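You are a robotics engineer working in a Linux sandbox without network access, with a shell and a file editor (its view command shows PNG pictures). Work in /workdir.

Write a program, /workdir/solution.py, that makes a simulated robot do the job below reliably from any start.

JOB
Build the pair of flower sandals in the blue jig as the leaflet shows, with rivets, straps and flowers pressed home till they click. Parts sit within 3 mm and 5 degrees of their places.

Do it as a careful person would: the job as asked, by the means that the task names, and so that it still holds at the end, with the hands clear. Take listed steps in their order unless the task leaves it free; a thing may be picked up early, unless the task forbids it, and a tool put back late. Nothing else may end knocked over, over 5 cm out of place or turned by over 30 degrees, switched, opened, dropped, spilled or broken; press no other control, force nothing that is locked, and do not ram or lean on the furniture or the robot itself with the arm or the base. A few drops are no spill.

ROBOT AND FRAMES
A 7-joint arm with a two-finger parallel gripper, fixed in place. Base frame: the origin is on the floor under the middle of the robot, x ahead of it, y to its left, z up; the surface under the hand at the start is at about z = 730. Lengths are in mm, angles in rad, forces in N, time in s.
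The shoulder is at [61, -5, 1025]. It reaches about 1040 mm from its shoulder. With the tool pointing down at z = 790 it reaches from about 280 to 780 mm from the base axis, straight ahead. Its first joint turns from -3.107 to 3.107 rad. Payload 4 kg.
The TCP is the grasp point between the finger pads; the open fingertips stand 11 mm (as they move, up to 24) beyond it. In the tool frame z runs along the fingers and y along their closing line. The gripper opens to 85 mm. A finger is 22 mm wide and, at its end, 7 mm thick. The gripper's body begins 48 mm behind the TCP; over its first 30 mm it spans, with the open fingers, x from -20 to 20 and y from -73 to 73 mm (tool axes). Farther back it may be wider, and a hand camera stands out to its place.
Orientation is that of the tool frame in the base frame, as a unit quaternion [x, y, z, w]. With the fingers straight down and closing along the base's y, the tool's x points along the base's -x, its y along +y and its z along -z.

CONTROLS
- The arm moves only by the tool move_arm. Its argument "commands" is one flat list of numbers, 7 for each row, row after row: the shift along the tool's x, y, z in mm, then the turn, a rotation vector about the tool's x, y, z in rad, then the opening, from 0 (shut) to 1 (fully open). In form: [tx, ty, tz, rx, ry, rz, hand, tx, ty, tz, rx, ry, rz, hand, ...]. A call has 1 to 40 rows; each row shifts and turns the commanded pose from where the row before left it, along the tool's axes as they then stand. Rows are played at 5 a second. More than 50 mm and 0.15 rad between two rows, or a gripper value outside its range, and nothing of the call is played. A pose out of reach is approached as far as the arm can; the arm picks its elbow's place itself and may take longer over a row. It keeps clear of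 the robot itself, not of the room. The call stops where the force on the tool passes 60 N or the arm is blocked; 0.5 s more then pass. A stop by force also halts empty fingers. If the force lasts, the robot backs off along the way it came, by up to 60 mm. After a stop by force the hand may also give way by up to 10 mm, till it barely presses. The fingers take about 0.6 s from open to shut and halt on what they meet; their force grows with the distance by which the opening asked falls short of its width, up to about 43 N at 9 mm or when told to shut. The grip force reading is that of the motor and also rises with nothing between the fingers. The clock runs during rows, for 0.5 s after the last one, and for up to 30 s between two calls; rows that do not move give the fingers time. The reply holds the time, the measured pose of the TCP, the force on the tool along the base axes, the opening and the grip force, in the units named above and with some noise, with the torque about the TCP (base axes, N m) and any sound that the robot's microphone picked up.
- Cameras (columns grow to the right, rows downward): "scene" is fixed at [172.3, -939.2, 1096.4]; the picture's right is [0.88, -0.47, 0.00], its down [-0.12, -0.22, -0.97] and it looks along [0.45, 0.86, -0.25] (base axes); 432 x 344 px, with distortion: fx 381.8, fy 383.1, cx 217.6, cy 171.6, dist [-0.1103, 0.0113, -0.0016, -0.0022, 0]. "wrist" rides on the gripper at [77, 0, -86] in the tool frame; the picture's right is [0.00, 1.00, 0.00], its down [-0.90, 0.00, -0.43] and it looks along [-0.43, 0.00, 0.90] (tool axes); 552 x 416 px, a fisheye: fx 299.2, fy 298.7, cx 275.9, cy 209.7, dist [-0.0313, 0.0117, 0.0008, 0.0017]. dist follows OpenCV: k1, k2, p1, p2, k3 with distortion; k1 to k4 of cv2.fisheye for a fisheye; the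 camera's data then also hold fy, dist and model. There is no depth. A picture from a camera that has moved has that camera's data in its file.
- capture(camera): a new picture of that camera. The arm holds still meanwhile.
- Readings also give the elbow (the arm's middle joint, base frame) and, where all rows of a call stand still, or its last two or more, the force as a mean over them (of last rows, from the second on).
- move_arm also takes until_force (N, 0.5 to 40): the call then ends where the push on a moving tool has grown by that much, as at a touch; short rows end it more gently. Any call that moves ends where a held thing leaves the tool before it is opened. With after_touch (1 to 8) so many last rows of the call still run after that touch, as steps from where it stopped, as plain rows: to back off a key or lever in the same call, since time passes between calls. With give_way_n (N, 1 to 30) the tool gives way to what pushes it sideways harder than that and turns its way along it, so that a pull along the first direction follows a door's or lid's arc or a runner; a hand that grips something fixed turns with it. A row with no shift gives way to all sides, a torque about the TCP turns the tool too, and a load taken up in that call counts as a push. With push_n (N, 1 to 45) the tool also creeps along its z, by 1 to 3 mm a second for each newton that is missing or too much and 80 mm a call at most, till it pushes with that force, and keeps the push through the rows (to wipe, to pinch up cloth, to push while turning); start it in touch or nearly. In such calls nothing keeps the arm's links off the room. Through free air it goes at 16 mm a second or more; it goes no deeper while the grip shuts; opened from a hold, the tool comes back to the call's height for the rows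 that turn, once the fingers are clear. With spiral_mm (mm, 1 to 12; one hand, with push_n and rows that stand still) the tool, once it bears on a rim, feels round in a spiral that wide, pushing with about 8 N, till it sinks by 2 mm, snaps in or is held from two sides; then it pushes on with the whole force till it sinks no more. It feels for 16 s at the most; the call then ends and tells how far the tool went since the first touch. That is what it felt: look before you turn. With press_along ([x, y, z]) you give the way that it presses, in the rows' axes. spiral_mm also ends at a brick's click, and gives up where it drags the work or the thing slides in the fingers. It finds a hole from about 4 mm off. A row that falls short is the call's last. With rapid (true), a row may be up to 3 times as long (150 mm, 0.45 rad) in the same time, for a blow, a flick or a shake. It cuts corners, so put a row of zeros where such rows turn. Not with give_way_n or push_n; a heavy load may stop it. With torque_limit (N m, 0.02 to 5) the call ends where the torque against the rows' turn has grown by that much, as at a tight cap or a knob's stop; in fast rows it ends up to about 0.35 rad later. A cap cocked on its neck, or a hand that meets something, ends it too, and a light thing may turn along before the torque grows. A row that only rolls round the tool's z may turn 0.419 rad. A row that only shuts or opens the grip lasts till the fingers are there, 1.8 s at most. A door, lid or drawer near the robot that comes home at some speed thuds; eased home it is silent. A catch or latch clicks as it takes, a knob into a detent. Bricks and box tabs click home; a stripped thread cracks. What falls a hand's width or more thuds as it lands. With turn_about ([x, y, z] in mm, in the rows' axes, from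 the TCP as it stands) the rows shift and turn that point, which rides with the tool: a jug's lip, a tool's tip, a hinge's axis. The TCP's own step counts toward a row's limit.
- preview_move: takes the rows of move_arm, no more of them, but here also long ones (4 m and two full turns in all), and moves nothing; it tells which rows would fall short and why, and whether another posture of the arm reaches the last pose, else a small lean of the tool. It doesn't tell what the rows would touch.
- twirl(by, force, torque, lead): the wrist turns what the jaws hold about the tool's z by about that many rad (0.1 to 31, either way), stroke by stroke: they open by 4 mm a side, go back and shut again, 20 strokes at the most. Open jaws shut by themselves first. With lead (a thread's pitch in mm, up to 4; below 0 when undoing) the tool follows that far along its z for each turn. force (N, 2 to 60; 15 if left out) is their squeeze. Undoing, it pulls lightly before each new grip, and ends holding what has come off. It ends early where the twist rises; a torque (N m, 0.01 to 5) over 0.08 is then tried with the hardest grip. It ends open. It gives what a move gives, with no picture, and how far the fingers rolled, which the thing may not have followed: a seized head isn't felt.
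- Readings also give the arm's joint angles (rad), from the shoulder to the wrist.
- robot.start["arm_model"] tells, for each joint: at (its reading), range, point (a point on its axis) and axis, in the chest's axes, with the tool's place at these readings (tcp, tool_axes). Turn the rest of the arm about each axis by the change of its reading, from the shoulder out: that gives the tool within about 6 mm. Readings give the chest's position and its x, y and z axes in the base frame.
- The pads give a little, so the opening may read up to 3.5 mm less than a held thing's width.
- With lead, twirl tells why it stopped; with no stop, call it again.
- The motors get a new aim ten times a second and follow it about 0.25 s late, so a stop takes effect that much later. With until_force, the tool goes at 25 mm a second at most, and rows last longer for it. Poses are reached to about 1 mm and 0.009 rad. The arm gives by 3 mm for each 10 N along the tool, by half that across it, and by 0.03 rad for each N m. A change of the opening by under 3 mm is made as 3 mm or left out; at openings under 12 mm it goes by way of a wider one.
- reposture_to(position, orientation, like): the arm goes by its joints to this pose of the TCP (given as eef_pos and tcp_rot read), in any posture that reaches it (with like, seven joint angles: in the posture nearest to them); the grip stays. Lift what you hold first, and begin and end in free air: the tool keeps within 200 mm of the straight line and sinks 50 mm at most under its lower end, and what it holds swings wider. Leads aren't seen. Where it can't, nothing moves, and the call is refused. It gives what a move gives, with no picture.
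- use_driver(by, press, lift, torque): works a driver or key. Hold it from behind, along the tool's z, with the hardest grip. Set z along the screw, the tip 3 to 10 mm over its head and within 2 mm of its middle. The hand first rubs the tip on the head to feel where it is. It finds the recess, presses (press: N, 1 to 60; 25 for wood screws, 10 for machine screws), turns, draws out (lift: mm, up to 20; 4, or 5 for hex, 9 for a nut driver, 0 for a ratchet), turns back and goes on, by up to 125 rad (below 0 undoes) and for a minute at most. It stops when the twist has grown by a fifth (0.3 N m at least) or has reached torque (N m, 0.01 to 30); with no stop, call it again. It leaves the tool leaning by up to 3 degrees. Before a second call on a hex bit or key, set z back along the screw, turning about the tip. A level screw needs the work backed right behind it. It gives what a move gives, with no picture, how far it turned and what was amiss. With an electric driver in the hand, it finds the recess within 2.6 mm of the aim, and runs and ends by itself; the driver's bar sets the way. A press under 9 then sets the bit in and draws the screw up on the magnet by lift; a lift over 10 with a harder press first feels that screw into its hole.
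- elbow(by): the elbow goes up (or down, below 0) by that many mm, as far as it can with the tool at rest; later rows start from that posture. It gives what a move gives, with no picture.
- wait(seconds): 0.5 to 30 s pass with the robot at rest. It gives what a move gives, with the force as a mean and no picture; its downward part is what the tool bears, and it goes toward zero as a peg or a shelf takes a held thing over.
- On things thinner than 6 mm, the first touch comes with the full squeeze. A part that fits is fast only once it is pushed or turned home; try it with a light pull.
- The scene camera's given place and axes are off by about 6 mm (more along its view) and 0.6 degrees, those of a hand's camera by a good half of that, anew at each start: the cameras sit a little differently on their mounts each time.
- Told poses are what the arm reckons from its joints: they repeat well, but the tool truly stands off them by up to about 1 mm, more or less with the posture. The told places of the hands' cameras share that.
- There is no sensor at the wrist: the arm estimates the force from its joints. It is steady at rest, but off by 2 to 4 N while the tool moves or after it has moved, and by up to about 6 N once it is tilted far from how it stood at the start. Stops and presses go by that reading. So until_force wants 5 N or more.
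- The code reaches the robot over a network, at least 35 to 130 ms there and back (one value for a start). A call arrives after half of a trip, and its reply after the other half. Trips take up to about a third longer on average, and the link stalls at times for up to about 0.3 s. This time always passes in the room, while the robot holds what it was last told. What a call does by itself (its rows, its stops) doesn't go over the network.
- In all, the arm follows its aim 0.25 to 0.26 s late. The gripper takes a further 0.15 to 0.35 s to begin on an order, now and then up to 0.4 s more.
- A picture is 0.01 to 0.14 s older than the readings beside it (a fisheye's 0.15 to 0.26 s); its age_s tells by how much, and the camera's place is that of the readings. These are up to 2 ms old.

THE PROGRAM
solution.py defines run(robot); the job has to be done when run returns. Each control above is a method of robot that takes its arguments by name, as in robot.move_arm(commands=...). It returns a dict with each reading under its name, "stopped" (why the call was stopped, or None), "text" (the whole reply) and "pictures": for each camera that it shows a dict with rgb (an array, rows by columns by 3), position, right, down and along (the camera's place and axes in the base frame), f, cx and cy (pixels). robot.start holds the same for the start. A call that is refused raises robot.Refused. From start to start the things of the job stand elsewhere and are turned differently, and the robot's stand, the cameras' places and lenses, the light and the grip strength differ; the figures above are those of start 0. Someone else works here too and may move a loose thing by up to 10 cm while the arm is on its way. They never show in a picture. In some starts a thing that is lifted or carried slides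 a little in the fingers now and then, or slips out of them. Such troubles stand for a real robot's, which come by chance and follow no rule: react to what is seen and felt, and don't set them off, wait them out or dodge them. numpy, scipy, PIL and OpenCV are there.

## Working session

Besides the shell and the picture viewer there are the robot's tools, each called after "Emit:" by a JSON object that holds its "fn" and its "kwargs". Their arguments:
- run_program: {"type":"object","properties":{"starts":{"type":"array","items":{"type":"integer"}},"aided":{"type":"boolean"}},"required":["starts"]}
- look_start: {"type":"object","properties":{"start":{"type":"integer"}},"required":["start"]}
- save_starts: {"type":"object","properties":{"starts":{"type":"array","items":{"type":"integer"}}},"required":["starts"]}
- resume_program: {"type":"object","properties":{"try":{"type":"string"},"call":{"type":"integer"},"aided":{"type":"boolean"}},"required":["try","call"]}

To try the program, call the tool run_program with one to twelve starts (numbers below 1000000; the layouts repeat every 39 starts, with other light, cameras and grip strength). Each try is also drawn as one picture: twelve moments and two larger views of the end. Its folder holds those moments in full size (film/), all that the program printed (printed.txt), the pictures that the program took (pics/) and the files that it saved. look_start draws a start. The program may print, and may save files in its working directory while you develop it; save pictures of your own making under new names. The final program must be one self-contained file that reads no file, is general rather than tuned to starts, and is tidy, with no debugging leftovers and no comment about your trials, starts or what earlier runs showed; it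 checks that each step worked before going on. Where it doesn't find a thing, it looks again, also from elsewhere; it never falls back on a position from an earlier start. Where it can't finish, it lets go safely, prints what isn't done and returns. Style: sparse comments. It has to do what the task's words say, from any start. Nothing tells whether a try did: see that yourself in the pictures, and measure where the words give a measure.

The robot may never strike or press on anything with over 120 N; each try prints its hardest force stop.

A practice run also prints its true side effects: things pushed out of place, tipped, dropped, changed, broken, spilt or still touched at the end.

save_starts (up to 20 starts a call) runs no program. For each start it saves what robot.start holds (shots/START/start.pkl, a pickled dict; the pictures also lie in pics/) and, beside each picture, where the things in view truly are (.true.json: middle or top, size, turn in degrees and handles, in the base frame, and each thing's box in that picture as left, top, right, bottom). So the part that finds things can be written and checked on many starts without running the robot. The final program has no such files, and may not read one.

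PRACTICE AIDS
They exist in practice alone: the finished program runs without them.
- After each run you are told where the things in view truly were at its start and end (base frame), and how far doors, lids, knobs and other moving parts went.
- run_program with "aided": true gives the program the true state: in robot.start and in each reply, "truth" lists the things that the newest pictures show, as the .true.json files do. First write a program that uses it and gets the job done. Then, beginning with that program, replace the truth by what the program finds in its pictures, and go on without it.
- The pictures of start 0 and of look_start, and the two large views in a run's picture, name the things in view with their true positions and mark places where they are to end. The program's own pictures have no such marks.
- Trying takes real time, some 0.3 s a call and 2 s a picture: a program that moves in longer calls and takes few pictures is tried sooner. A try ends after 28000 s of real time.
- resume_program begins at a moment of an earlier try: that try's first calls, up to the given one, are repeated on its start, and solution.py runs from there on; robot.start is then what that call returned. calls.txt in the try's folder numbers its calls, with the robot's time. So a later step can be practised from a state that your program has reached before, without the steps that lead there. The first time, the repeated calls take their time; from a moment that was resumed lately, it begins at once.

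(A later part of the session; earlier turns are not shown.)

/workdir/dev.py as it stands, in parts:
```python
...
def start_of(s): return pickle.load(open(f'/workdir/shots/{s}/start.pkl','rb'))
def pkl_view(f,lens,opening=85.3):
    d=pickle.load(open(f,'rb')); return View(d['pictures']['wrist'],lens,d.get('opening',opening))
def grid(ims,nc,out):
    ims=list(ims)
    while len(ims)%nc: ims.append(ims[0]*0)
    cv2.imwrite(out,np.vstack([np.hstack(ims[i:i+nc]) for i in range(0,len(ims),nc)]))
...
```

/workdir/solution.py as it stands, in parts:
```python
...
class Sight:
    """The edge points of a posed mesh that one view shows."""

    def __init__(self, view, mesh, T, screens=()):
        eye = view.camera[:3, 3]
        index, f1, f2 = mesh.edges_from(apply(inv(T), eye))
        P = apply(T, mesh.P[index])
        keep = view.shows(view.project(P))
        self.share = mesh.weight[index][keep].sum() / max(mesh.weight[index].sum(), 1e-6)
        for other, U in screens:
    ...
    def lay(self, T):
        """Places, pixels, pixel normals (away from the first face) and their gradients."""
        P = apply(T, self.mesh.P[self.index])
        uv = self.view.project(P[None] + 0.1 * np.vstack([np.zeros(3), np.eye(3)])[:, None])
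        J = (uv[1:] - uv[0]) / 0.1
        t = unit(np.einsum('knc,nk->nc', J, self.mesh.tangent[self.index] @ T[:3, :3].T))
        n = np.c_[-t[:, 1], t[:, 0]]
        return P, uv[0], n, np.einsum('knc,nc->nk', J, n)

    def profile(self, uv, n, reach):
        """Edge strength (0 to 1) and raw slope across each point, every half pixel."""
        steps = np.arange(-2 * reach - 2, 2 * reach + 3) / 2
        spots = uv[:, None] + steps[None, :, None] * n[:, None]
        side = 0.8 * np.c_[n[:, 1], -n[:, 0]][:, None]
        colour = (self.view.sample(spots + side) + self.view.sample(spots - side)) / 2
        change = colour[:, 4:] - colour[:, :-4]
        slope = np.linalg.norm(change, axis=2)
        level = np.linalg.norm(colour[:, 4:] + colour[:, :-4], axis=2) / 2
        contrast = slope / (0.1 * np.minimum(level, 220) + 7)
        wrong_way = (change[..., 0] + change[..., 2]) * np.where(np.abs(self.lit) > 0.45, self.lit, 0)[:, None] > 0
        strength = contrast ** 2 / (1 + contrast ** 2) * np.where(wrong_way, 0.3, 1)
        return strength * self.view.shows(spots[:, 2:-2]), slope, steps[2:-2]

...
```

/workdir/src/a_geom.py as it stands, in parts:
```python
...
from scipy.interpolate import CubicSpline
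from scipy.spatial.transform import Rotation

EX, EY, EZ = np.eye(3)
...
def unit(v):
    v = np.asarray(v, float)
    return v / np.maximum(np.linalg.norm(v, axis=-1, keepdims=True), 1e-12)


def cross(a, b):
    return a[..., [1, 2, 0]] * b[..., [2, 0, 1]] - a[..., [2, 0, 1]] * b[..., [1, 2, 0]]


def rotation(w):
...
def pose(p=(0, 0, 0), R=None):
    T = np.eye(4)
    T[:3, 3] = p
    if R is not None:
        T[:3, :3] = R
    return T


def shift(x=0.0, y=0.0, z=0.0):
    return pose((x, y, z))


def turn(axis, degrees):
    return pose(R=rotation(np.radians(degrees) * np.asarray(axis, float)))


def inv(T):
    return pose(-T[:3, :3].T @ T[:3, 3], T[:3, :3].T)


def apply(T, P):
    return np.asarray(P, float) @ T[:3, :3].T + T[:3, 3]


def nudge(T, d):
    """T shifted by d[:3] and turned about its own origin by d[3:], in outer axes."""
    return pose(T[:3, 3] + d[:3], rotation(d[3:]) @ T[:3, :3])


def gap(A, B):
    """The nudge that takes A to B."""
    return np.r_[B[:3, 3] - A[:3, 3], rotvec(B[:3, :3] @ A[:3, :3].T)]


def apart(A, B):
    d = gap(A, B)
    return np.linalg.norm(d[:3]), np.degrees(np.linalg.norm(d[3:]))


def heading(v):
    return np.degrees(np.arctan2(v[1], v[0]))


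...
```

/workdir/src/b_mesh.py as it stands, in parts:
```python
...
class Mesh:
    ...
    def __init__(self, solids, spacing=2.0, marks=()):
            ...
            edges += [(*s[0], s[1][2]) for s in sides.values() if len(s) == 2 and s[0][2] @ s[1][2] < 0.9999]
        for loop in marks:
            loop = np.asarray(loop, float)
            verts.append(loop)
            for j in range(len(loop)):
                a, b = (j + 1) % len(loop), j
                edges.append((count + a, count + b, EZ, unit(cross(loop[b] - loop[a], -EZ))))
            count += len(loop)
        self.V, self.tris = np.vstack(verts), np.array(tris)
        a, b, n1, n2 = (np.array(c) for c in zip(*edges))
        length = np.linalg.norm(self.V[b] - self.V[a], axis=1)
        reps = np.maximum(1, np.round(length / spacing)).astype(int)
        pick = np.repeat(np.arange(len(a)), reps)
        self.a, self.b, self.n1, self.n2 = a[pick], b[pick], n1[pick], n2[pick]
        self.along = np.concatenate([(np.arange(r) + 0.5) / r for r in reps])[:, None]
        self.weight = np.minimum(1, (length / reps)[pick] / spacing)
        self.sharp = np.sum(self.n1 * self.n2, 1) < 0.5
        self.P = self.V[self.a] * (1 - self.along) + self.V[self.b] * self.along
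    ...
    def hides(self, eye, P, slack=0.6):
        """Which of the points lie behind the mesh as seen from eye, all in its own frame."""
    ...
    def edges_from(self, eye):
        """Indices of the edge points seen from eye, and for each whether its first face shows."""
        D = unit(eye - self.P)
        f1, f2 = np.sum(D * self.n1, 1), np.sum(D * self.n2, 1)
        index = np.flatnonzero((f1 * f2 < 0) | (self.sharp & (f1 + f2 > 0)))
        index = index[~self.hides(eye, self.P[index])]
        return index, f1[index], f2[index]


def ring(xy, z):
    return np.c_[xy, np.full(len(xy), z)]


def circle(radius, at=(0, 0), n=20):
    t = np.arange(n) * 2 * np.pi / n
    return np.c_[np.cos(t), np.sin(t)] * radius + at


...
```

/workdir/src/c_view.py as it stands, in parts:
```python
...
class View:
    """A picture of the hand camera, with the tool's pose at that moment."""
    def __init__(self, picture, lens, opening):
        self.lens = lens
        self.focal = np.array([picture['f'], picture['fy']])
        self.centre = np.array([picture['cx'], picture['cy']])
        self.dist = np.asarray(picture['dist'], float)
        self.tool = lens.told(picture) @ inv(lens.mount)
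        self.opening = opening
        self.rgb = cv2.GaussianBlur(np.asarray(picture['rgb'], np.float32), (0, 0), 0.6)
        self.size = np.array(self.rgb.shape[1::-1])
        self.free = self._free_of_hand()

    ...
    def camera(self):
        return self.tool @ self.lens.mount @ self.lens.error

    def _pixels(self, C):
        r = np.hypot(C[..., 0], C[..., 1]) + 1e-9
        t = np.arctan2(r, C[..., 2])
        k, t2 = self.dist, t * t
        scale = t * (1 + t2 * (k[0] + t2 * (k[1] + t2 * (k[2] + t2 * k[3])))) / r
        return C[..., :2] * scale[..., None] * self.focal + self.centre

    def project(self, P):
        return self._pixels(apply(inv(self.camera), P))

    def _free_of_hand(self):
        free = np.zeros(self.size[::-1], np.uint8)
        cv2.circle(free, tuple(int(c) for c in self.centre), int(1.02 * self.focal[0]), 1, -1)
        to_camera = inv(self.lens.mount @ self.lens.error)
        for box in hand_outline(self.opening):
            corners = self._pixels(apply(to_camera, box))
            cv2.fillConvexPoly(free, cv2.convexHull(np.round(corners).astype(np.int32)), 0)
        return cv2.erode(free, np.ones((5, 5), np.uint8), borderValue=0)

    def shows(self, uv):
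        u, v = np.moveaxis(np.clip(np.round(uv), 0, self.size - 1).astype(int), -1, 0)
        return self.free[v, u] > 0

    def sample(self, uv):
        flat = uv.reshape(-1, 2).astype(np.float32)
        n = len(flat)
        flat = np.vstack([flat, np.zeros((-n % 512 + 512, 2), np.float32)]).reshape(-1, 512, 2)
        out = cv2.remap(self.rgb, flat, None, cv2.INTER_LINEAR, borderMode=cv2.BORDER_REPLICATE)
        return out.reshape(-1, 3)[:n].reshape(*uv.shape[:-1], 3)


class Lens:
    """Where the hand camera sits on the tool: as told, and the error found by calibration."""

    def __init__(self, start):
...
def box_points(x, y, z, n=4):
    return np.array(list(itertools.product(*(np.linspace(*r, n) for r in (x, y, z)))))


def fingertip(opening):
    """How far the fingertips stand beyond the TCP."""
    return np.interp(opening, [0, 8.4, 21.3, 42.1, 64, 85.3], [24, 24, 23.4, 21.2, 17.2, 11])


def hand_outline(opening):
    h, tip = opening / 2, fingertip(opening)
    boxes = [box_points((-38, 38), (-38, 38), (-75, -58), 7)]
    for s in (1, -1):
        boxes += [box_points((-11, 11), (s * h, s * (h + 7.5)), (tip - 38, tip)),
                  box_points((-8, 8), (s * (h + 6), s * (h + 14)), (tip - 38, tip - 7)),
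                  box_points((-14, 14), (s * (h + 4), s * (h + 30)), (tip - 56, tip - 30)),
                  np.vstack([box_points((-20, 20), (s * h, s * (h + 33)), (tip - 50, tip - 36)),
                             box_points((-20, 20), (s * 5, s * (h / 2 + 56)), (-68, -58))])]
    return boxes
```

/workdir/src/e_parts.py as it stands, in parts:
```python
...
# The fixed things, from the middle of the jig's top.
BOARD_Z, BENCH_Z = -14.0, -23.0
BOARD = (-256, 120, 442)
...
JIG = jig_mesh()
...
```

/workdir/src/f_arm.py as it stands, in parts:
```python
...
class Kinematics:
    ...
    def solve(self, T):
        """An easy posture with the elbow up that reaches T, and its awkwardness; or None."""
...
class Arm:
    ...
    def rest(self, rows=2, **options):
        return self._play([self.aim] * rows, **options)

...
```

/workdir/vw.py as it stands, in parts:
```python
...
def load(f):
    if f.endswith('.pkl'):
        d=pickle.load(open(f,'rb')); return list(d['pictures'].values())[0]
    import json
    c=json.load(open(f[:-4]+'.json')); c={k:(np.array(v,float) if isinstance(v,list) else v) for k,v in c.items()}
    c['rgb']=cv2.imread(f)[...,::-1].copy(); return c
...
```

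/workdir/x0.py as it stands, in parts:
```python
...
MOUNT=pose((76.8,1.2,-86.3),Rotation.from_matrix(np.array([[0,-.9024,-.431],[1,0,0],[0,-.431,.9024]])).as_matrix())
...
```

View /workdir/v/a.png

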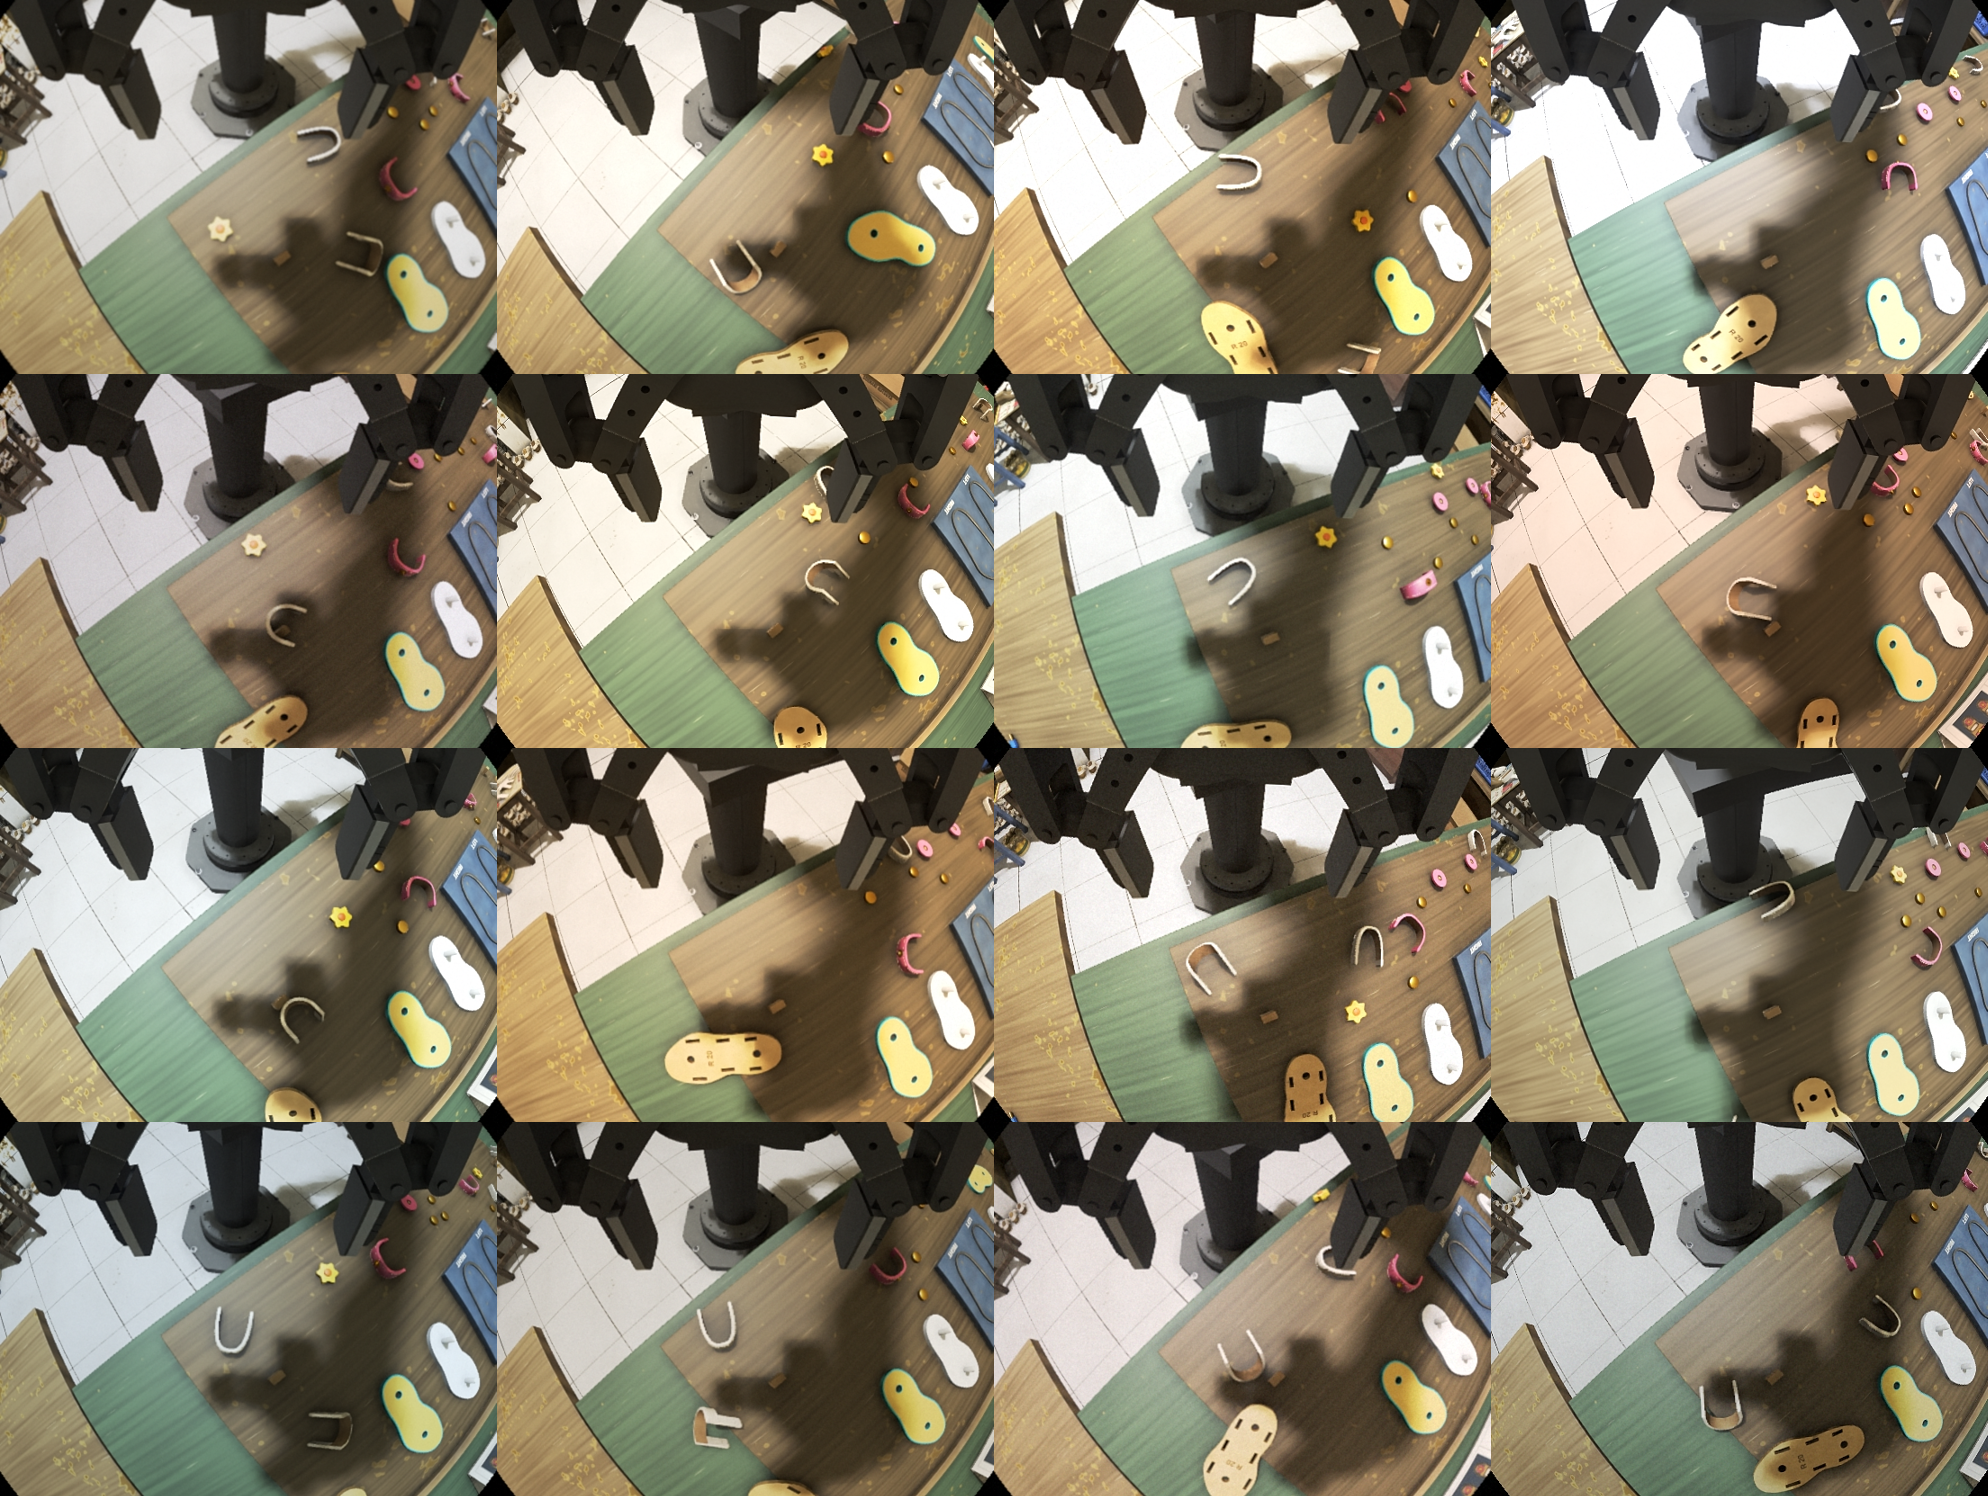

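```bash
cd /workdir && cat > t6.py <<'E'
from dev import *
exec(open('x0.py').read())
L=Lens(start_of(1)); L.mount=MOUNT; L.error=pose((-3.5,-3.35,4.86),rotation(np.radians([-.09,-.1,-.01])))
ims=[]
for f in ['007_start1/v6','009_start1/v19','008_start1/v4','009_start1/v13','009_start1/v9','006_start1/v4']:
    v=pkl_view(f'runs/{f}.pkl',L); im=np.clip(255*(v.rgb/255)**.6,0,255).astype(np.uint8)[...,::-1].copy()
    im=cv2.resize(im,None,fx=1.25,fy=1.25); fr=cv2.resize(v.free,None,fx=1.25,fy=1.25)
    cs,_=cv2.findContours(fr,cv2.RETR_LIST,cv2.CHAIN_APPROX_NONE); cv2.drawContours(im,cs,-1,(0,255,0),1); ims.append(im[::-1,::-1][:300]); print(v.opening)
grid(ims,3,'v/a.png')
E
python3 t6.py
```

```text
15.9
31.6
38.9
49.1
70.5
84.5
```

View /workdir/v/a.png

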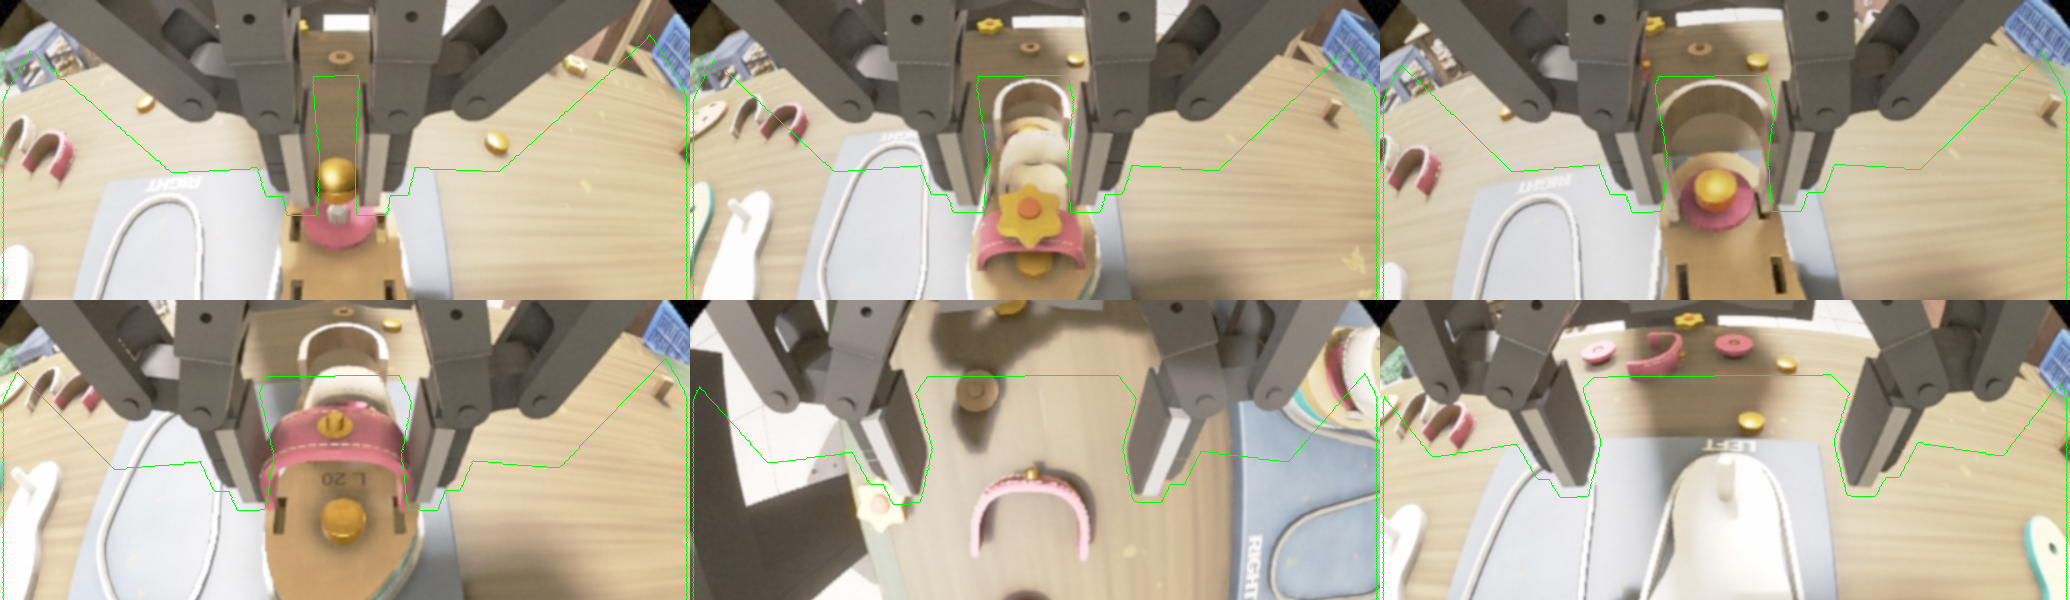

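```bash
cd /workdir && python3 - <<'E'
s=open('src/c_view.py').read()
a=s.index("    def _free_of_hand(self):"); b=s.index("    def sample(self, uv):")
s=s[:a]+'''    def _free_of_hand(self):
        """For each pixel: 0 shows nothing, 1 only what is between the fingers, 2 anything."""
        free = np.zeros(self.size[::-1], np.uint8)
        cv2.circle(free, tuple(int(c) for c in self.centre), int(1.02 * self.focal[0]), 2, -1)
        to_camera = inv(self.lens.mount @ self.lens.error)
        for box, level in hand_outline(self.opening):
            corners = self._pixels(apply(to_camera, box))
            cv2.fillConvexPoly(free, cv2.convexHull(np.round(corners).astype(np.int32)), level)
        return cv2.erode(free, np.ones((5, 5), np.uint8), borderValue=0)

    def shows(self, uv, level=2):
        u, v = np.moveaxis(np.clip(np.round(uv), 0, self.size - 1).astype(int), -1, 0)
        return self.free[v, u] >= level

    def level(self, P):
        Q = apply(inv(self.tool), P)
        between = (np.abs(Q[:, 1]) < self.opening / 2 + 0.5) & (Q[:, 0] > -13) & (Q[:, 2] < fingertip(self.opening) + 12)
        return np.where(between, 1, 2)

    @property
    def eye(self):
        return self.camera[:3, 3]

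'''+s[b:]
a=s.index("def hand_outline(opening):")
s=s[:a]+'''def hand_outline(opening):
    h, tip = opening / 2, fingertip(opening)
    boxes = []
    for s in (1, -1):
        boxes += [(box_points((-11, 11), (s * h, s * (h + 7.5)), (tip - 38, tip - 1)), 1),
                  (box_points((-8, 8), (s * (h + 6), s * (h + 14)), (tip - 45, tip - 7)), 1),
                  (box_points((-13, 13), (s * h, s * (h + 21)), (tip - 70, tip - 42)), 1),
                  (np.vstack([box_points((-13, 13), (s * (h + 12), s * (h + 31)), (tip - 60, tip - 48)),
                              box_points((-13, 13), (s * 14, s * (h / 2 + 50)), (-78, -68))]), 1)]
    return boxes + [(box_points((-20, 20), (-38, 38), (-78, -60), 7), 0)]


'''
s=s.replace("self.rgb = cv2.GaussianBlur(np.asarray(picture['rgb'], np.float32), (0, 0), 0.6)","self.rgb = cv2.GaussianBlur(np.asarray(picture['rgb'], np.float32), (0, 0), 0.6)")
open('src/c_view.py','w').write(s)
E
cat > src/d_fit.py <<'E'
# ---------------------------------------------------------------- fitting edges

class Sight:
    """The edge points of a posed mesh that one view shows."""

    def __init__(self, view, mesh, T, screens=()):
        eye = apply(inv(T), view.eye)
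        index, f1, f2 = mesh.edges_from(eye)
        P = apply(T, mesh.P[index])
        level = view.level(P)
        keep = view.shows(view.project(P), level)
        for other, U in screens:
            keep &= ~other.hides(apply(inv(U), view.eye), apply(inv(U), P))
        self.share = mesh.weight[index][keep].sum() / max(mesh.weight[index].sum(), 1e-6)
        self.view, self.mesh, self.index, self.level = view, mesh, index[keep], level[keep, None]
        self.lit = mesh.brighter_side(index, f1, f2, T[2, :3])[keep]
        ray = unit(eye - mesh.P[self.index])
        self.weight = mesh.weight[self.index] * np.linalg.norm(cross(ray, mesh.tangent[self.index]), axis=1)

    def _lay(self, T):
        """Places, pixels, pixel normals (away from the first face) and their gradients."""
        P = apply(T, self.mesh.P[self.index])
        uv = self.view.project(P[None] + 0.1 * np.vstack([np.zeros(3), np.eye(3)])[:, None])
        J = (uv[1:] - uv[0]) / 0.1
        t = unit(np.einsum('knc,nk->nc', J, self.mesh.tangent[self.index] @ T[:3, :3].T))
        n = np.c_[-t[:, 1], t[:, 0]]
        return P, uv[0], n, np.einsum('knc,nc->nk', J, n)

    def _profile(self, uv, n, reach):
        """Edge strength (0 to 1) and raw slope across each point, every half pixel."""
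        steps = np.arange(-2 * reach - 2, 2 * reach + 3) / 2
        spots = uv[:, None] + steps[None, :, None] * n[:, None]
        side = 0.8 * np.c_[n[:, 1], -n[:, 0]][:, None]
        colour = (self.view.sample(spots + side) + self.view.sample(spots - side)) / 2
        change = colour[:, 4:] - colour[:, :-4]
        slope = np.linalg.norm(change, axis=2)
        level = np.linalg.norm(colour[:, 4:] + colour[:, :-4], axis=2) / 2
        contrast = slope / (0.1 * np.minimum(level, 220) + 7)
        wrong_way = (change[..., 0] + change[..., 2]) * self.lit[:, None] > 0
        strength = contrast ** 2 / (1 + contrast ** 2) * np.where(wrong_way, 0.3, 1)
        return strength * self.view.shows(spots[:, 2:-2], self.level), slope, steps[2:-2]

    def measure(self, T, sigma):
        P, uv, n, grad = self._lay(T)
        strength, slope, steps = self._profile(uv, n, int(np.ceil(2.5 * sigma + 1)))
        a, b, c = slope[:, :-2], slope[:, 1:-1], slope[:, 2:]
        offset = steps[1:-1] + 0.25 * np.clip((a - c) / np.minimum(a - 2 * b + c, -1e-6), -1, 1)
        merit = strength[:, 1:-1] * ((b >= a) & (b > c)) * np.exp(-0.5 * (offset / sigma) ** 2)
        best = merit.argmax(1)
        rows = np.arange(len(best))
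        return P, grad, offset[rows, best], merit[rows, best]


class Fit:
    """Refines the pose T of a mesh against views; spread is how far it may lie from T (mm, rad).

    A riding pose is in the tool's frame. The score is the share of the expected outline that is there."""

    def __init__(self, mesh, T, views, spread, sigmas=(4, 3, 2, 1.5, 1.2, 1), prior=None, screens=(), riding=False):
        prior = T if prior is None else prior
        stiff = np.diag(1 / np.asarray(spread, float) ** 2) if np.ndim(spread) == 1 else np.linalg.inv(spread)
        frames = [v.tool if riding else np.eye(4) for v in views]
        sights, self.info = [], np.zeros((6, 6))
        for k, sigma in enumerate(sigmas):
            if k % 2 == 0:
                sights = [(Sight(v, mesh, F @ T, screens), F) for v, F in zip(views, frames)]
                sights = [(s, F) for s, F in sights if len(s.index) > 3]
            for _ in range(2):
                self.info, pull = np.zeros((6, 6)), stiff @ gap(T, prior)
                for sight, F in sights:
                    P, grad, offset, merit = sight.measure(F @ T, sigma)
                    grad, P = grad @ F[:3, :3], apply(inv(F), P)
                    J = np.c_[grad, cross(P - T[:3, 3], grad)]
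                    w = merit * sight.weight / sigma ** 2
                    self.info += J.T @ (J * w[:, None])
                    pull += J.T @ (w * offset)
                T = nudge(T, np.linalg.solve(self.info + stiff, pull))
        total = sum(s.weight.sum() for s, _ in sights) + 1e-6
        self.pose = T
        self.score = sum(s.measure(F @ T, 1.2)[3] @ s.weight for s, F in sights) / total
        self.share = max([s.share for s, _ in sights], default=0)
        self.length = total * mesh.spacing / max(sum(s.share for s, _ in sights), 0.3)


# ---------------------------------------------------------------- searching

class Template:
    """The edges that a mesh resting as given shows from above, with the direction in which they brighten."""

    def __init__(self, mesh, rest, symmetry=360, count=70):
        middle = apply(rest, mesh.centre)
        self.mesh, self.rest = mesh, shift(-middle[0], -middle[1]) @ rest
        index, f1, f2 = mesh.edges_from(apply(inv(self.rest), (0, 0, 400)))
        lit = mesh.brighter_side(index, f1, f2, rest[2, :3])
        tangent = mesh.tangent[index] @ rest[:3, :3].T
        weight = mesh.weight[index] * np.hypot(tangent[:, 0], tangent[:, 1]) * np.abs(lit)
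        total = np.cumsum(weight)
        count = min(count, int(total[-1]))
        pick = np.searchsorted(total, (np.arange(count) + 0.5) * total[-1] / count)
        self.points = apply(self.rest, mesh.P[index[pick]])
        self.angles = np.arctan2(tangent[pick, 1], tangent[pick, 0]) + lit[pick] * np.pi / 2
        self.yaws = np.linspace(0, symmetry, int(np.ceil(np.radians(symmetry) * mesh.radius / 5)), endpoint=False)


class Relief:
    """Edge strength by direction on level planes, averaged over views: the planes that things reach stay sharp."""
    BINS, STEP = 16, 4.0

    def __init__(self, views, low, high, cell=2.0):
        self.views, self.low, self.cell = views, np.asarray(low, float), cell
        x, y = (np.arange(a, b, cell) for a, b in zip(low, high))
        self.xy = np.stack(np.meshgrid(x, y, indexing='ij'), -1)
        self.layers = {}

    def layer(self, z):
        k = int(round(z / self.STEP))
        if k not in self.layers:
            P = np.dstack([self.xy, np.full(self.xy.shape[:2], k * self.STEP)])
            total, weights = np.zeros((self.BINS, *P.shape[:2]), np.float32), np.zeros(P.shape[:2], np.float32)
            for view in self.views:
                uv, ray = view.project(P), view.eye - P
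                far = np.linalg.norm(ray, axis=2)
                weight = ndimage.minimum_filter(view.shows(uv), 3) * (np.maximum(ray[..., 2], 0) / far) ** 4 * (200 / far) ** 2
                if weight.any():
                    box = ndimage.find_objects((weight > 0).astype(np.uint8))[0]
                    sharp = view.focal[0] / np.min(far) * self.cell
                    total[(slice(None), *box)] += self._responses(view, uv[box], sharp) * weight[box].astype(np.float32)
                    weights += weight
            self.layers[k] = (total / (weights + 0.02) * 255).astype(np.uint8)
        return self.layers[k]

    def _responses(self, view, uv, pixels):
        red = cv2.GaussianBlur(np.ascontiguousarray(view.rgb[..., 0]), (0, 0), 0.25 * pixels)
        level = np.log(cv2.remap(red, uv.astype(np.float32), None, cv2.INTER_LINEAR) + 25)
        gx, gy = cv2.Sobel(level, -1, 0, 1) / 4, cv2.Sobel(level, -1, 1, 0) / 4
        square = gx * gx + gy * gy + 1e-9
        strength, size = square / (square + 0.15 ** 2), np.sqrt(square)
        out = []
        for angle in np.arange(self.BINS) * 2 * np.pi / self.BINS:
            along = np.maximum((gx * float(np.cos(angle)) + gy * float(np.sin(angle))) / size, 0) ** 2
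            response = strength * along * along
            out.append(cv2.addWeighted(cv2.dilate(response, np.ones((3, 3))), 0.6, response, 0.4, 0))
        return np.array(out)

    def scan(self, template, floor, yaws=None):
        """The best match of the template at each cell, and the yaw that gives it."""
        shape, best = self.xy.shape[:2], 0
        turned = np.zeros(shape, np.float32)
        for yaw in template.yaws if yaws is None else yaws:
            P = apply(turn(EZ, yaw), template.points)
            bins = np.round((template.angles + np.radians(yaw)) * self.BINS / (2 * np.pi)).astype(int) % self.BINS
            total = np.zeros(shape, np.uint16)
            for (i, j), z, b in zip(np.round(P[:, :2] / self.cell).astype(int), P[:, 2], bins):
                source = self.layer(floor + z)[b, max(i, 0):max(shape[0] + i, 0), max(j, 0):max(shape[1] + j, 0)]
                total[max(-i, 0):max(-i, 0) + source.shape[0], max(-j, 0):max(-j, 0) + source.shape[1]] += source
            turned[total > best] = yaw
            best = np.maximum(best, total)
        return best / (255 * len(template.points)), turned

    def matches(self, template, floor, allowed=True, least=0.3, most=6, yaws=None):
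        """The best separate matches, as (strength, pose)."""
        strength, turned = self.scan(template, floor, yaws)
        strength = strength * allowed
        size = int(0.6 * template.mesh.radius / self.cell) * 2 + 1
        peaks = np.argwhere((strength >= ndimage.maximum_filter(strength, size)) & (strength > least))
        peaks = sorted(map(tuple, peaks), key=lambda p: -strength[p])[:most]
        return [(strength[p], shift(*self.xy[p], floor) @ turn(EZ, turned[p]) @ template.rest) for p in peaks]


E
python3 - <<'E'
s=open('/workdir/src/b_mesh.py').read()
s=s.replace("        self.V, self.tris = np.vstack(verts), np.array(tris)\n","        self.V, self.tris, self.spacing = np.vstack(verts), np.array(tris), spacing\n")
s=s.replace('''        return index, f1[index], f2[index]
''','''        return index, f1[index], f2[index]

    def brighter_side(self, index, f1, f2, up):
        """+1 where the first face should be the brighter side of an edge, -1 for the second, 0 if unclear."""
        lit = [np.where(f > 0.1, np.maximum(n[index] @ up, 0), 0) for f, n in ((f1, self.n1), (f2, self.n2))]
        return np.where(np.abs(lit[0] - lit[1]) > 0.45, np.sign(lit[0] - lit[1]), 0)
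''')
open('/workdir/src/b_mesh.py','w').write(s)
s=open('/workdir/dev.py').read()
s+='''
RUNS={s:f'/workdir/runs/{"010" if s<5 else "011"}_start{s}' for s in [0,2,3,4]+list(range(5,17))}
def load_run(s):
    L=Lens(pickle.load(open(RUNS[s]+'/start.pkl','rb'))); D=[pickle.load(open(f'{RUNS[s]}/v{n}.pkl','rb')) for n in range(1,14)]
    truth={}
    for d in D:
        for t in d['truth']: truth[t['name'],tuple(t['centre'])]=t
    return L,[View(d['pictures']['wrist'],L,d['opening']) for d in D],list(truth.values())
'''
open('/workdir/dev.py','w').write(s)
E
python3 t6.py; cat > t7.py <<'E'
from dev import *
tp=Template(JIG,np.eye(4),count=150)
for s in RUNS:
    L,V,truth=load_run(s); t=time.time()
    c=np.mean([t['centre'] for t in truth if t['name']=='heel cushion'],0)+(200.2,0,4.2)
    R=Relief(V[:1],(380,-300),(920,500),3)
    m=R.matches(tp,753,least=.05,most=2,yaws=[0])
    print(s,len(truth),[(round(a,2),T[:3,3]-c) for a,T in m],'%.2f'%(time.time()-t))
E
python3 t7.py
```

```text
15.9
31.6
38.9
49.1
70.5
84.5
0 18 [(np.float64(0.4), array([-1.2,  1. , -0.2])), (np.float64(0.22), array([-1.2, 94. , -0.2]))] 0.03
2 18 [(np.float64(0.5), array([-4.2, -2. , -0.2])), (np.float64(0.25), array([-4.2, 91. , -0.2]))] 0.02
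3 17 [(np.float64(0.54), array([ 3.8, -7. , -0.2])), (np.float64(0.28), array([ 3.8, 89. , -0.2]))] 0.02
4 18 [(np.float64(0.55), array([-2.2,  1. , -0.2])), (np.float64(0.27), array([  0.8, -92. ,  -0.2]))] 0.02
5 16 [(np.float64(0.58), array([-0.2,  0. , -0.2])), (np.float64(0.31), array([-0.2, 93. , -0.2]))] 0.02
6 18 [(np.float64(0.59), array([-0.2, -1. , -0.2])), (np.float64(0.32), array([-0.2, 92. , -0.2]))] 0.02
7 16 [(np.float64(0.51), array([-2.2, -1. , -0.2])), (np.float64(0.28), array([ -2.2, -94. ,  -0.2]))] 0.02
8 18 [(np.float64(0.48), array([-4.2, -2. , -0.2])), (np.float64(0.25), array([-4.2, 91. , -0.2]))] 0.02
9 17 [(np.float64(0.52), array([-2.2, -5. , -0.2])), (np.float64(0.29), array([-5.2, 88. , -0.2]))] 0.02
10 16 [(np.float64(0.59), array([-0.2,  1. , -0.2])), (np.float64(0.29), array([-0.2, 94. , -0.2]))] 0.02
11 17 [(np.float64(0.51), array([ 0.8, -1. , -0.2])), (np.float64(0.29), array([  3.8, -94. ,  -0.2]))] 0.02
12 16 [(np.float64(0.54), array([-0.2,  5. , -0.2])), (np.float64(0.29), array([ -0.2, -88. ,  -0.2]))] 0.02
13 16 [(np.float64(0.56), array([ 0.8, -7. , -0.2])), (np.float64(0.29), array([-2.2, 89. , -0.2]))] 0.02
14 17 [(np.float64(0.56), array([ 3.8, -2. , -0.2])), (np.float64(0.29), array([ 3.8, 94. , -0.2]))] 0.02
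15 17 [(np.float64(0.61), array([ 1.8,  2. , -0.2])), (np.float64(0.32), array([ 1.8, 95. , -0.2]))] 0.02
16 19 [(np.float64(0.55), array([-2.2,  1. , -0.2])), (np.float64(0.29), array([-5.2, 94. , -0.2]))] 0.02
```

View /workdir/v/a.png

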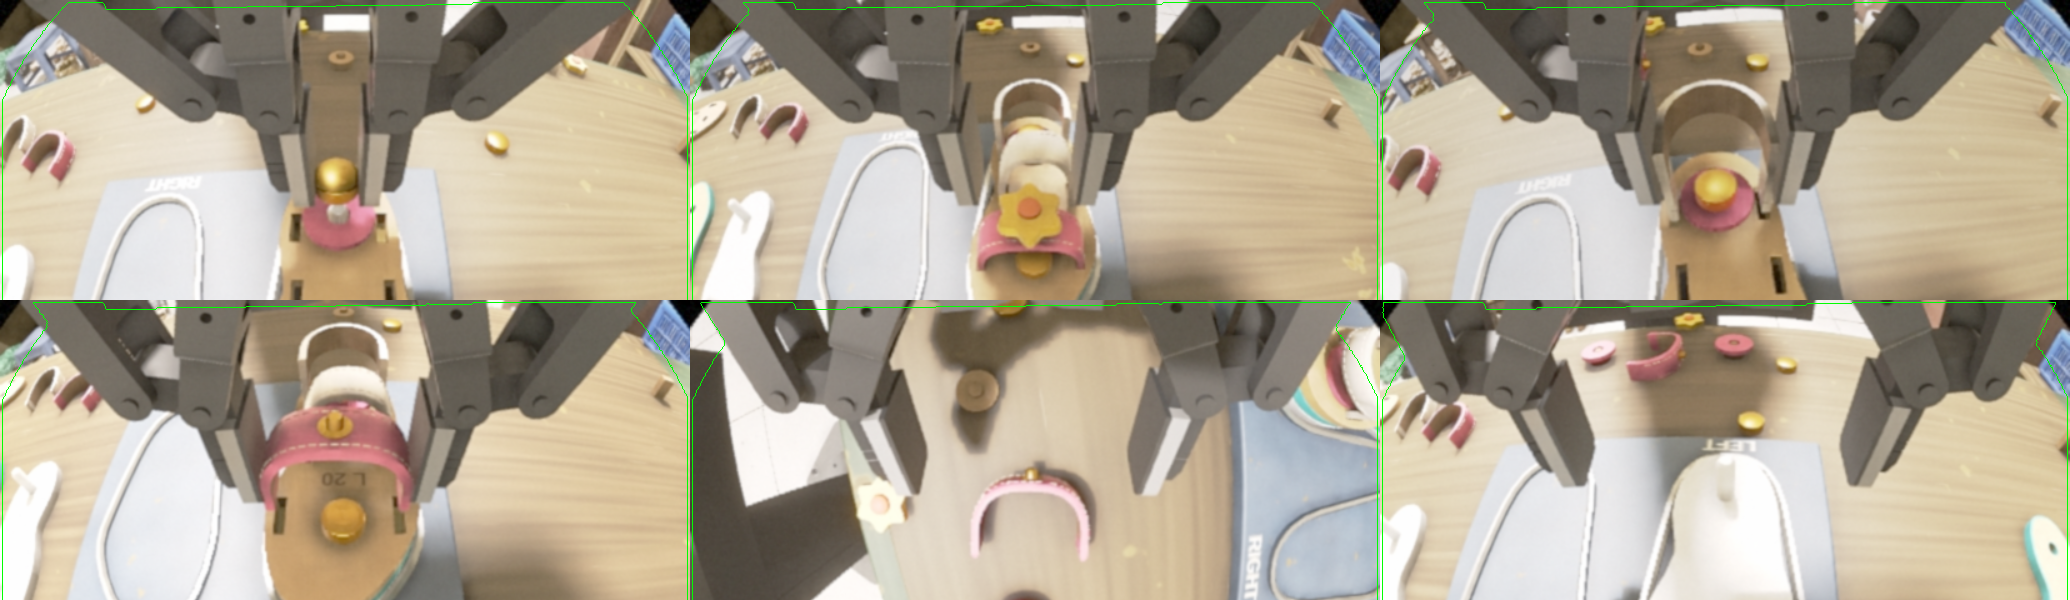

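```bash
cd /workdir && sed -i 's/fr=cv2.resize(v.free,None,fx=1.25,fy=1.25)/fr=cv2.resize((v.free==2).astype(np.uint8),None,fx=1.25,fy=1.25)/; s/fx=1.25,fy=1.25/fx=1,fy=1/g; s/\[:300\]/[:220]/' t6.py && python3 t6.py >/dev/null
sed -i 's/^from scipy.spatial.transform import Rotation/from scipy.optimize import least_squares\nfrom scipy.spatial.transform import Rotation/' src/a_geom.py
cat > src/g_see.py <<'E'
# ---------------------------------------------------------------- finding things

def find_jig(view, low, high, cell, yaws=(0,)):
    """The jig as one view shows it, or None."""
    matches = Relief([view], low, high, cell).matches(Template(JIG, np.eye(4), count=150), JIG_TOP, least=0.15, most=3, yaws=yaws)
    fits = [Fit(JIG, T, [view], [6, 6, 8, 0.015, 0.015, 0.03], (6, 5, 4, 3, 2, 1.5, 1.2, 1)) for _, T in matches]
    best = max(fits, key=lambda f: f.score, default=None)
    return best if best and best.score > 0.42 and best.share > 0.5 else None


def calibrate(lens, views, jig):
    """Finds the lens's error from views of the jig with the hand turned several ways; returns the jig's pose."""
    place = jig[:3, 3]
    seen = [(v, f) for v in views if (f := find_jig(v, place[:2] - 125, place[:2] + 125, 2, [heading(jig[:3, 0])]))]
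    if len(seen) < 4:
        return None
    x = np.r_[np.zeros(6), place, heading(jig[:3, 0])]
    for _ in range(3):
        terms = []
        for view, found in seen:
            doubt = 3 * np.linalg.inv(found.info + 1e-6 * np.eye(6)) + np.diag([0.3, 0.3, 0.3, 0.002, 0.002, 0.002]) ** 2
            terms.append((view.tool @ lens.mount, inv(view.camera) @ found.pose, np.linalg.cholesky(np.linalg.inv(doubt)).T))

        def residuals(x):
            error, J = nudge(np.eye(4), x[:6]), shift(*x[6:9]) @ turn(EZ, x[9])
            misses = [root @ gap(J, told @ error @ local) for told, local, root in terms]
            return np.concatenate([*misses, x[:6] / [5, 5, 6, 0.006, 0.006, 0.006]])

        x = least_squares(residuals, x, loss='soft_l1', f_scale=2, x_scale='jac').x
        lens.error, jig = nudge(np.eye(4), x[:6]), shift(*x[6:9]) @ turn(EZ, x[9])
        seen = [(v, Fit(JIG, jig, [v], [2, 2, 2, 0.01, 0.01, 0.01], (3, 2, 1.2, 1))) for v, _ in seen]
    return jig if np.median([f.score for _, f in seen]) > 0.45 else None


E
sed -i 's/^BOARD_Z, BENCH_Z = -14.0, -23.0/JIG_TOP = 753.0\nBOARD_Z, BENCH_Z = -14.0, -23.0/' src/e_parts.py
cat > t7.py <<'E'
from dev import *
out={}
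for s in RUNS:
    L,V,truth=load_run(s); t=time.time()
    c=np.mean([t['centre'] for t in truth if t['name']=='heel cushion'],0)+(200.2,0,4.2)
    f=find_jig(V[0],(380,-300),(920,500),3)
    J=calibrate(L,V[:5],f.pose); d=gap(np.eye(4),L.error); t=time.time()-t
    F=[Fit(JIG,J,[v],[2,2,.1,1e-4,1e-4,.01],(2,1.2,1)) for v in V[:5]+[V[5],V[12]]]
    print(s,'%.2f'%f.score,J[:3,3]-c,'%.2f'%heading(J[:3,0]),d[:3],np.degrees(d[3:]),np.array([apart(J,f.pose)[0] for f in F]),'%.2f %.1fs'%(min(f.score for f in F),t))
    out[s]=(L.error,J)
pickle.dump(out,open('cal.pkl','wb'))
E
python3 t7.py
```

```text
0 0.71 [-1.31 -1.35 -0.99] -0.27 [-1.24 -1.48  3.73] [-0.26  0.45  0.19] [0.22 0.2  0.17 0.22 0.2  0.85 0.41] 0.66 1.6s
2 0.84 [-0.36  0.54 -1.67] 0.02 [-3.51 -4.04  3.43] [-0.12  0.21 -0.1 ] [0.73 0.18 0.32 0.17 1.09 0.72 0.28] 0.72 1.6s
3 0.86 [-0.24  0.4  -1.1 ] -0.18 [-2.41  1.33  7.07] [ 0.25 -0.67  0.28] [0.26 0.17 0.06 0.09 0.13 0.93 0.7 ] 0.71 1.7s
4 0.84 [ 0.27 -0.44 -1.16] -0.12 [ 2.59 -1.69 -0.91] [-0.08 -0.1  -0.19] [0.29 0.1  0.3  0.18 0.31 0.48 0.68] 0.76 1.6s
5 0.77 [ 0.04  0.3  -1.61] -0.38 [ 0.34 -2.4   3.82] [-0.05 -0.16 -0.1 ] [0.35 0.16 0.14 0.18 0.23 1.19 0.75] 0.73 1.7s
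6 0.87 [-0.43  0.23 -1.97] -0.19 [-1.23  1.09 -6.64] [ 0.11 -0.21 -0.02] [0.71 0.13 0.21 0.09 0.58 1.26 0.89] 0.77 1.7s
7 0.75 [-0.15 -0.54 -1.71] -0.10 [ 0.57  0.4  -0.33] [ 0.42  0.14 -0.25] [0.26 0.11 0.27 0.19 0.22 0.33 0.88] 0.71 1.8s
8 0.87 [-0.55  0.28 -0.99] -0.21 [ 0.56 -3.55  2.4 ] [ 0.04 -0.24  0.02] [0.46 0.18 0.31 0.23 1.33 0.83 0.6 ] 0.74 1.7s
9 0.86 [-0.55  0.61 -1.15] -0.10 [-2.77 -2.85  8.64] [ 0.41 -0.03  0.17] [0.31 0.12 0.19 0.23 0.36 0.73 0.63] 0.72 1.7s
10 0.83 [ 0.43 -0.32 -1.22] 0.15 [ 1.75 -1.04  0.6 ] [ 0.1  -0.07 -0.17] [0.36 0.2  0.28 0.2  0.38 0.59 1.11] 0.68 1.6s
11 0.77 [ 0.13  0.12 -1.06] 0.10 [-2.35  2.87 -1.31] [0.13 0.11 0.02] [0.21 0.09 0.13 0.15 0.15 0.71 0.91] 0.73 1.6s
12 0.81 [-0.71 -0.3  -2.35] 0.18 [ 3.54 -0.24  3.07] [ 0.01  0.12 -0.25] [0.31 0.15 0.54 0.22 0.42 0.51 1.43] 0.73 1.6s
13 0.84 [-0.28 -0.5  -0.83] -0.18 [-0.91 -3.9   4.36] [-0.1  -0.64  0.26] [0.14 0.16 0.16 0.15 0.18 1.01 0.59] 0.72 1.8s
14 0.84 [-0.12 -0.66 -1.2 ] -0.14 [-0.02  1.59  3.28] [-0.2  -0.06  0.29] [0.16 0.32 0.26 0.2  0.59 1.02 0.67] 0.68 1.6s
15 0.82 [ 0.45 -0.09 -1.34] 0.02 [-1.3   0.91  1.64] [-0.25  0.41 -0.01] [0.6  0.24 0.15 0.21 0.3  0.95 0.36] 0.70 1.4s
16 0.86 [ 0.06 -0.15 -1.12] -0.29 [ 1.06 -2.95  6.58] [0.3  0.17 0.34] [0.21 0.18 0.18 0.17 0.12 1.38 0.45] 0.75 1.5s
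```

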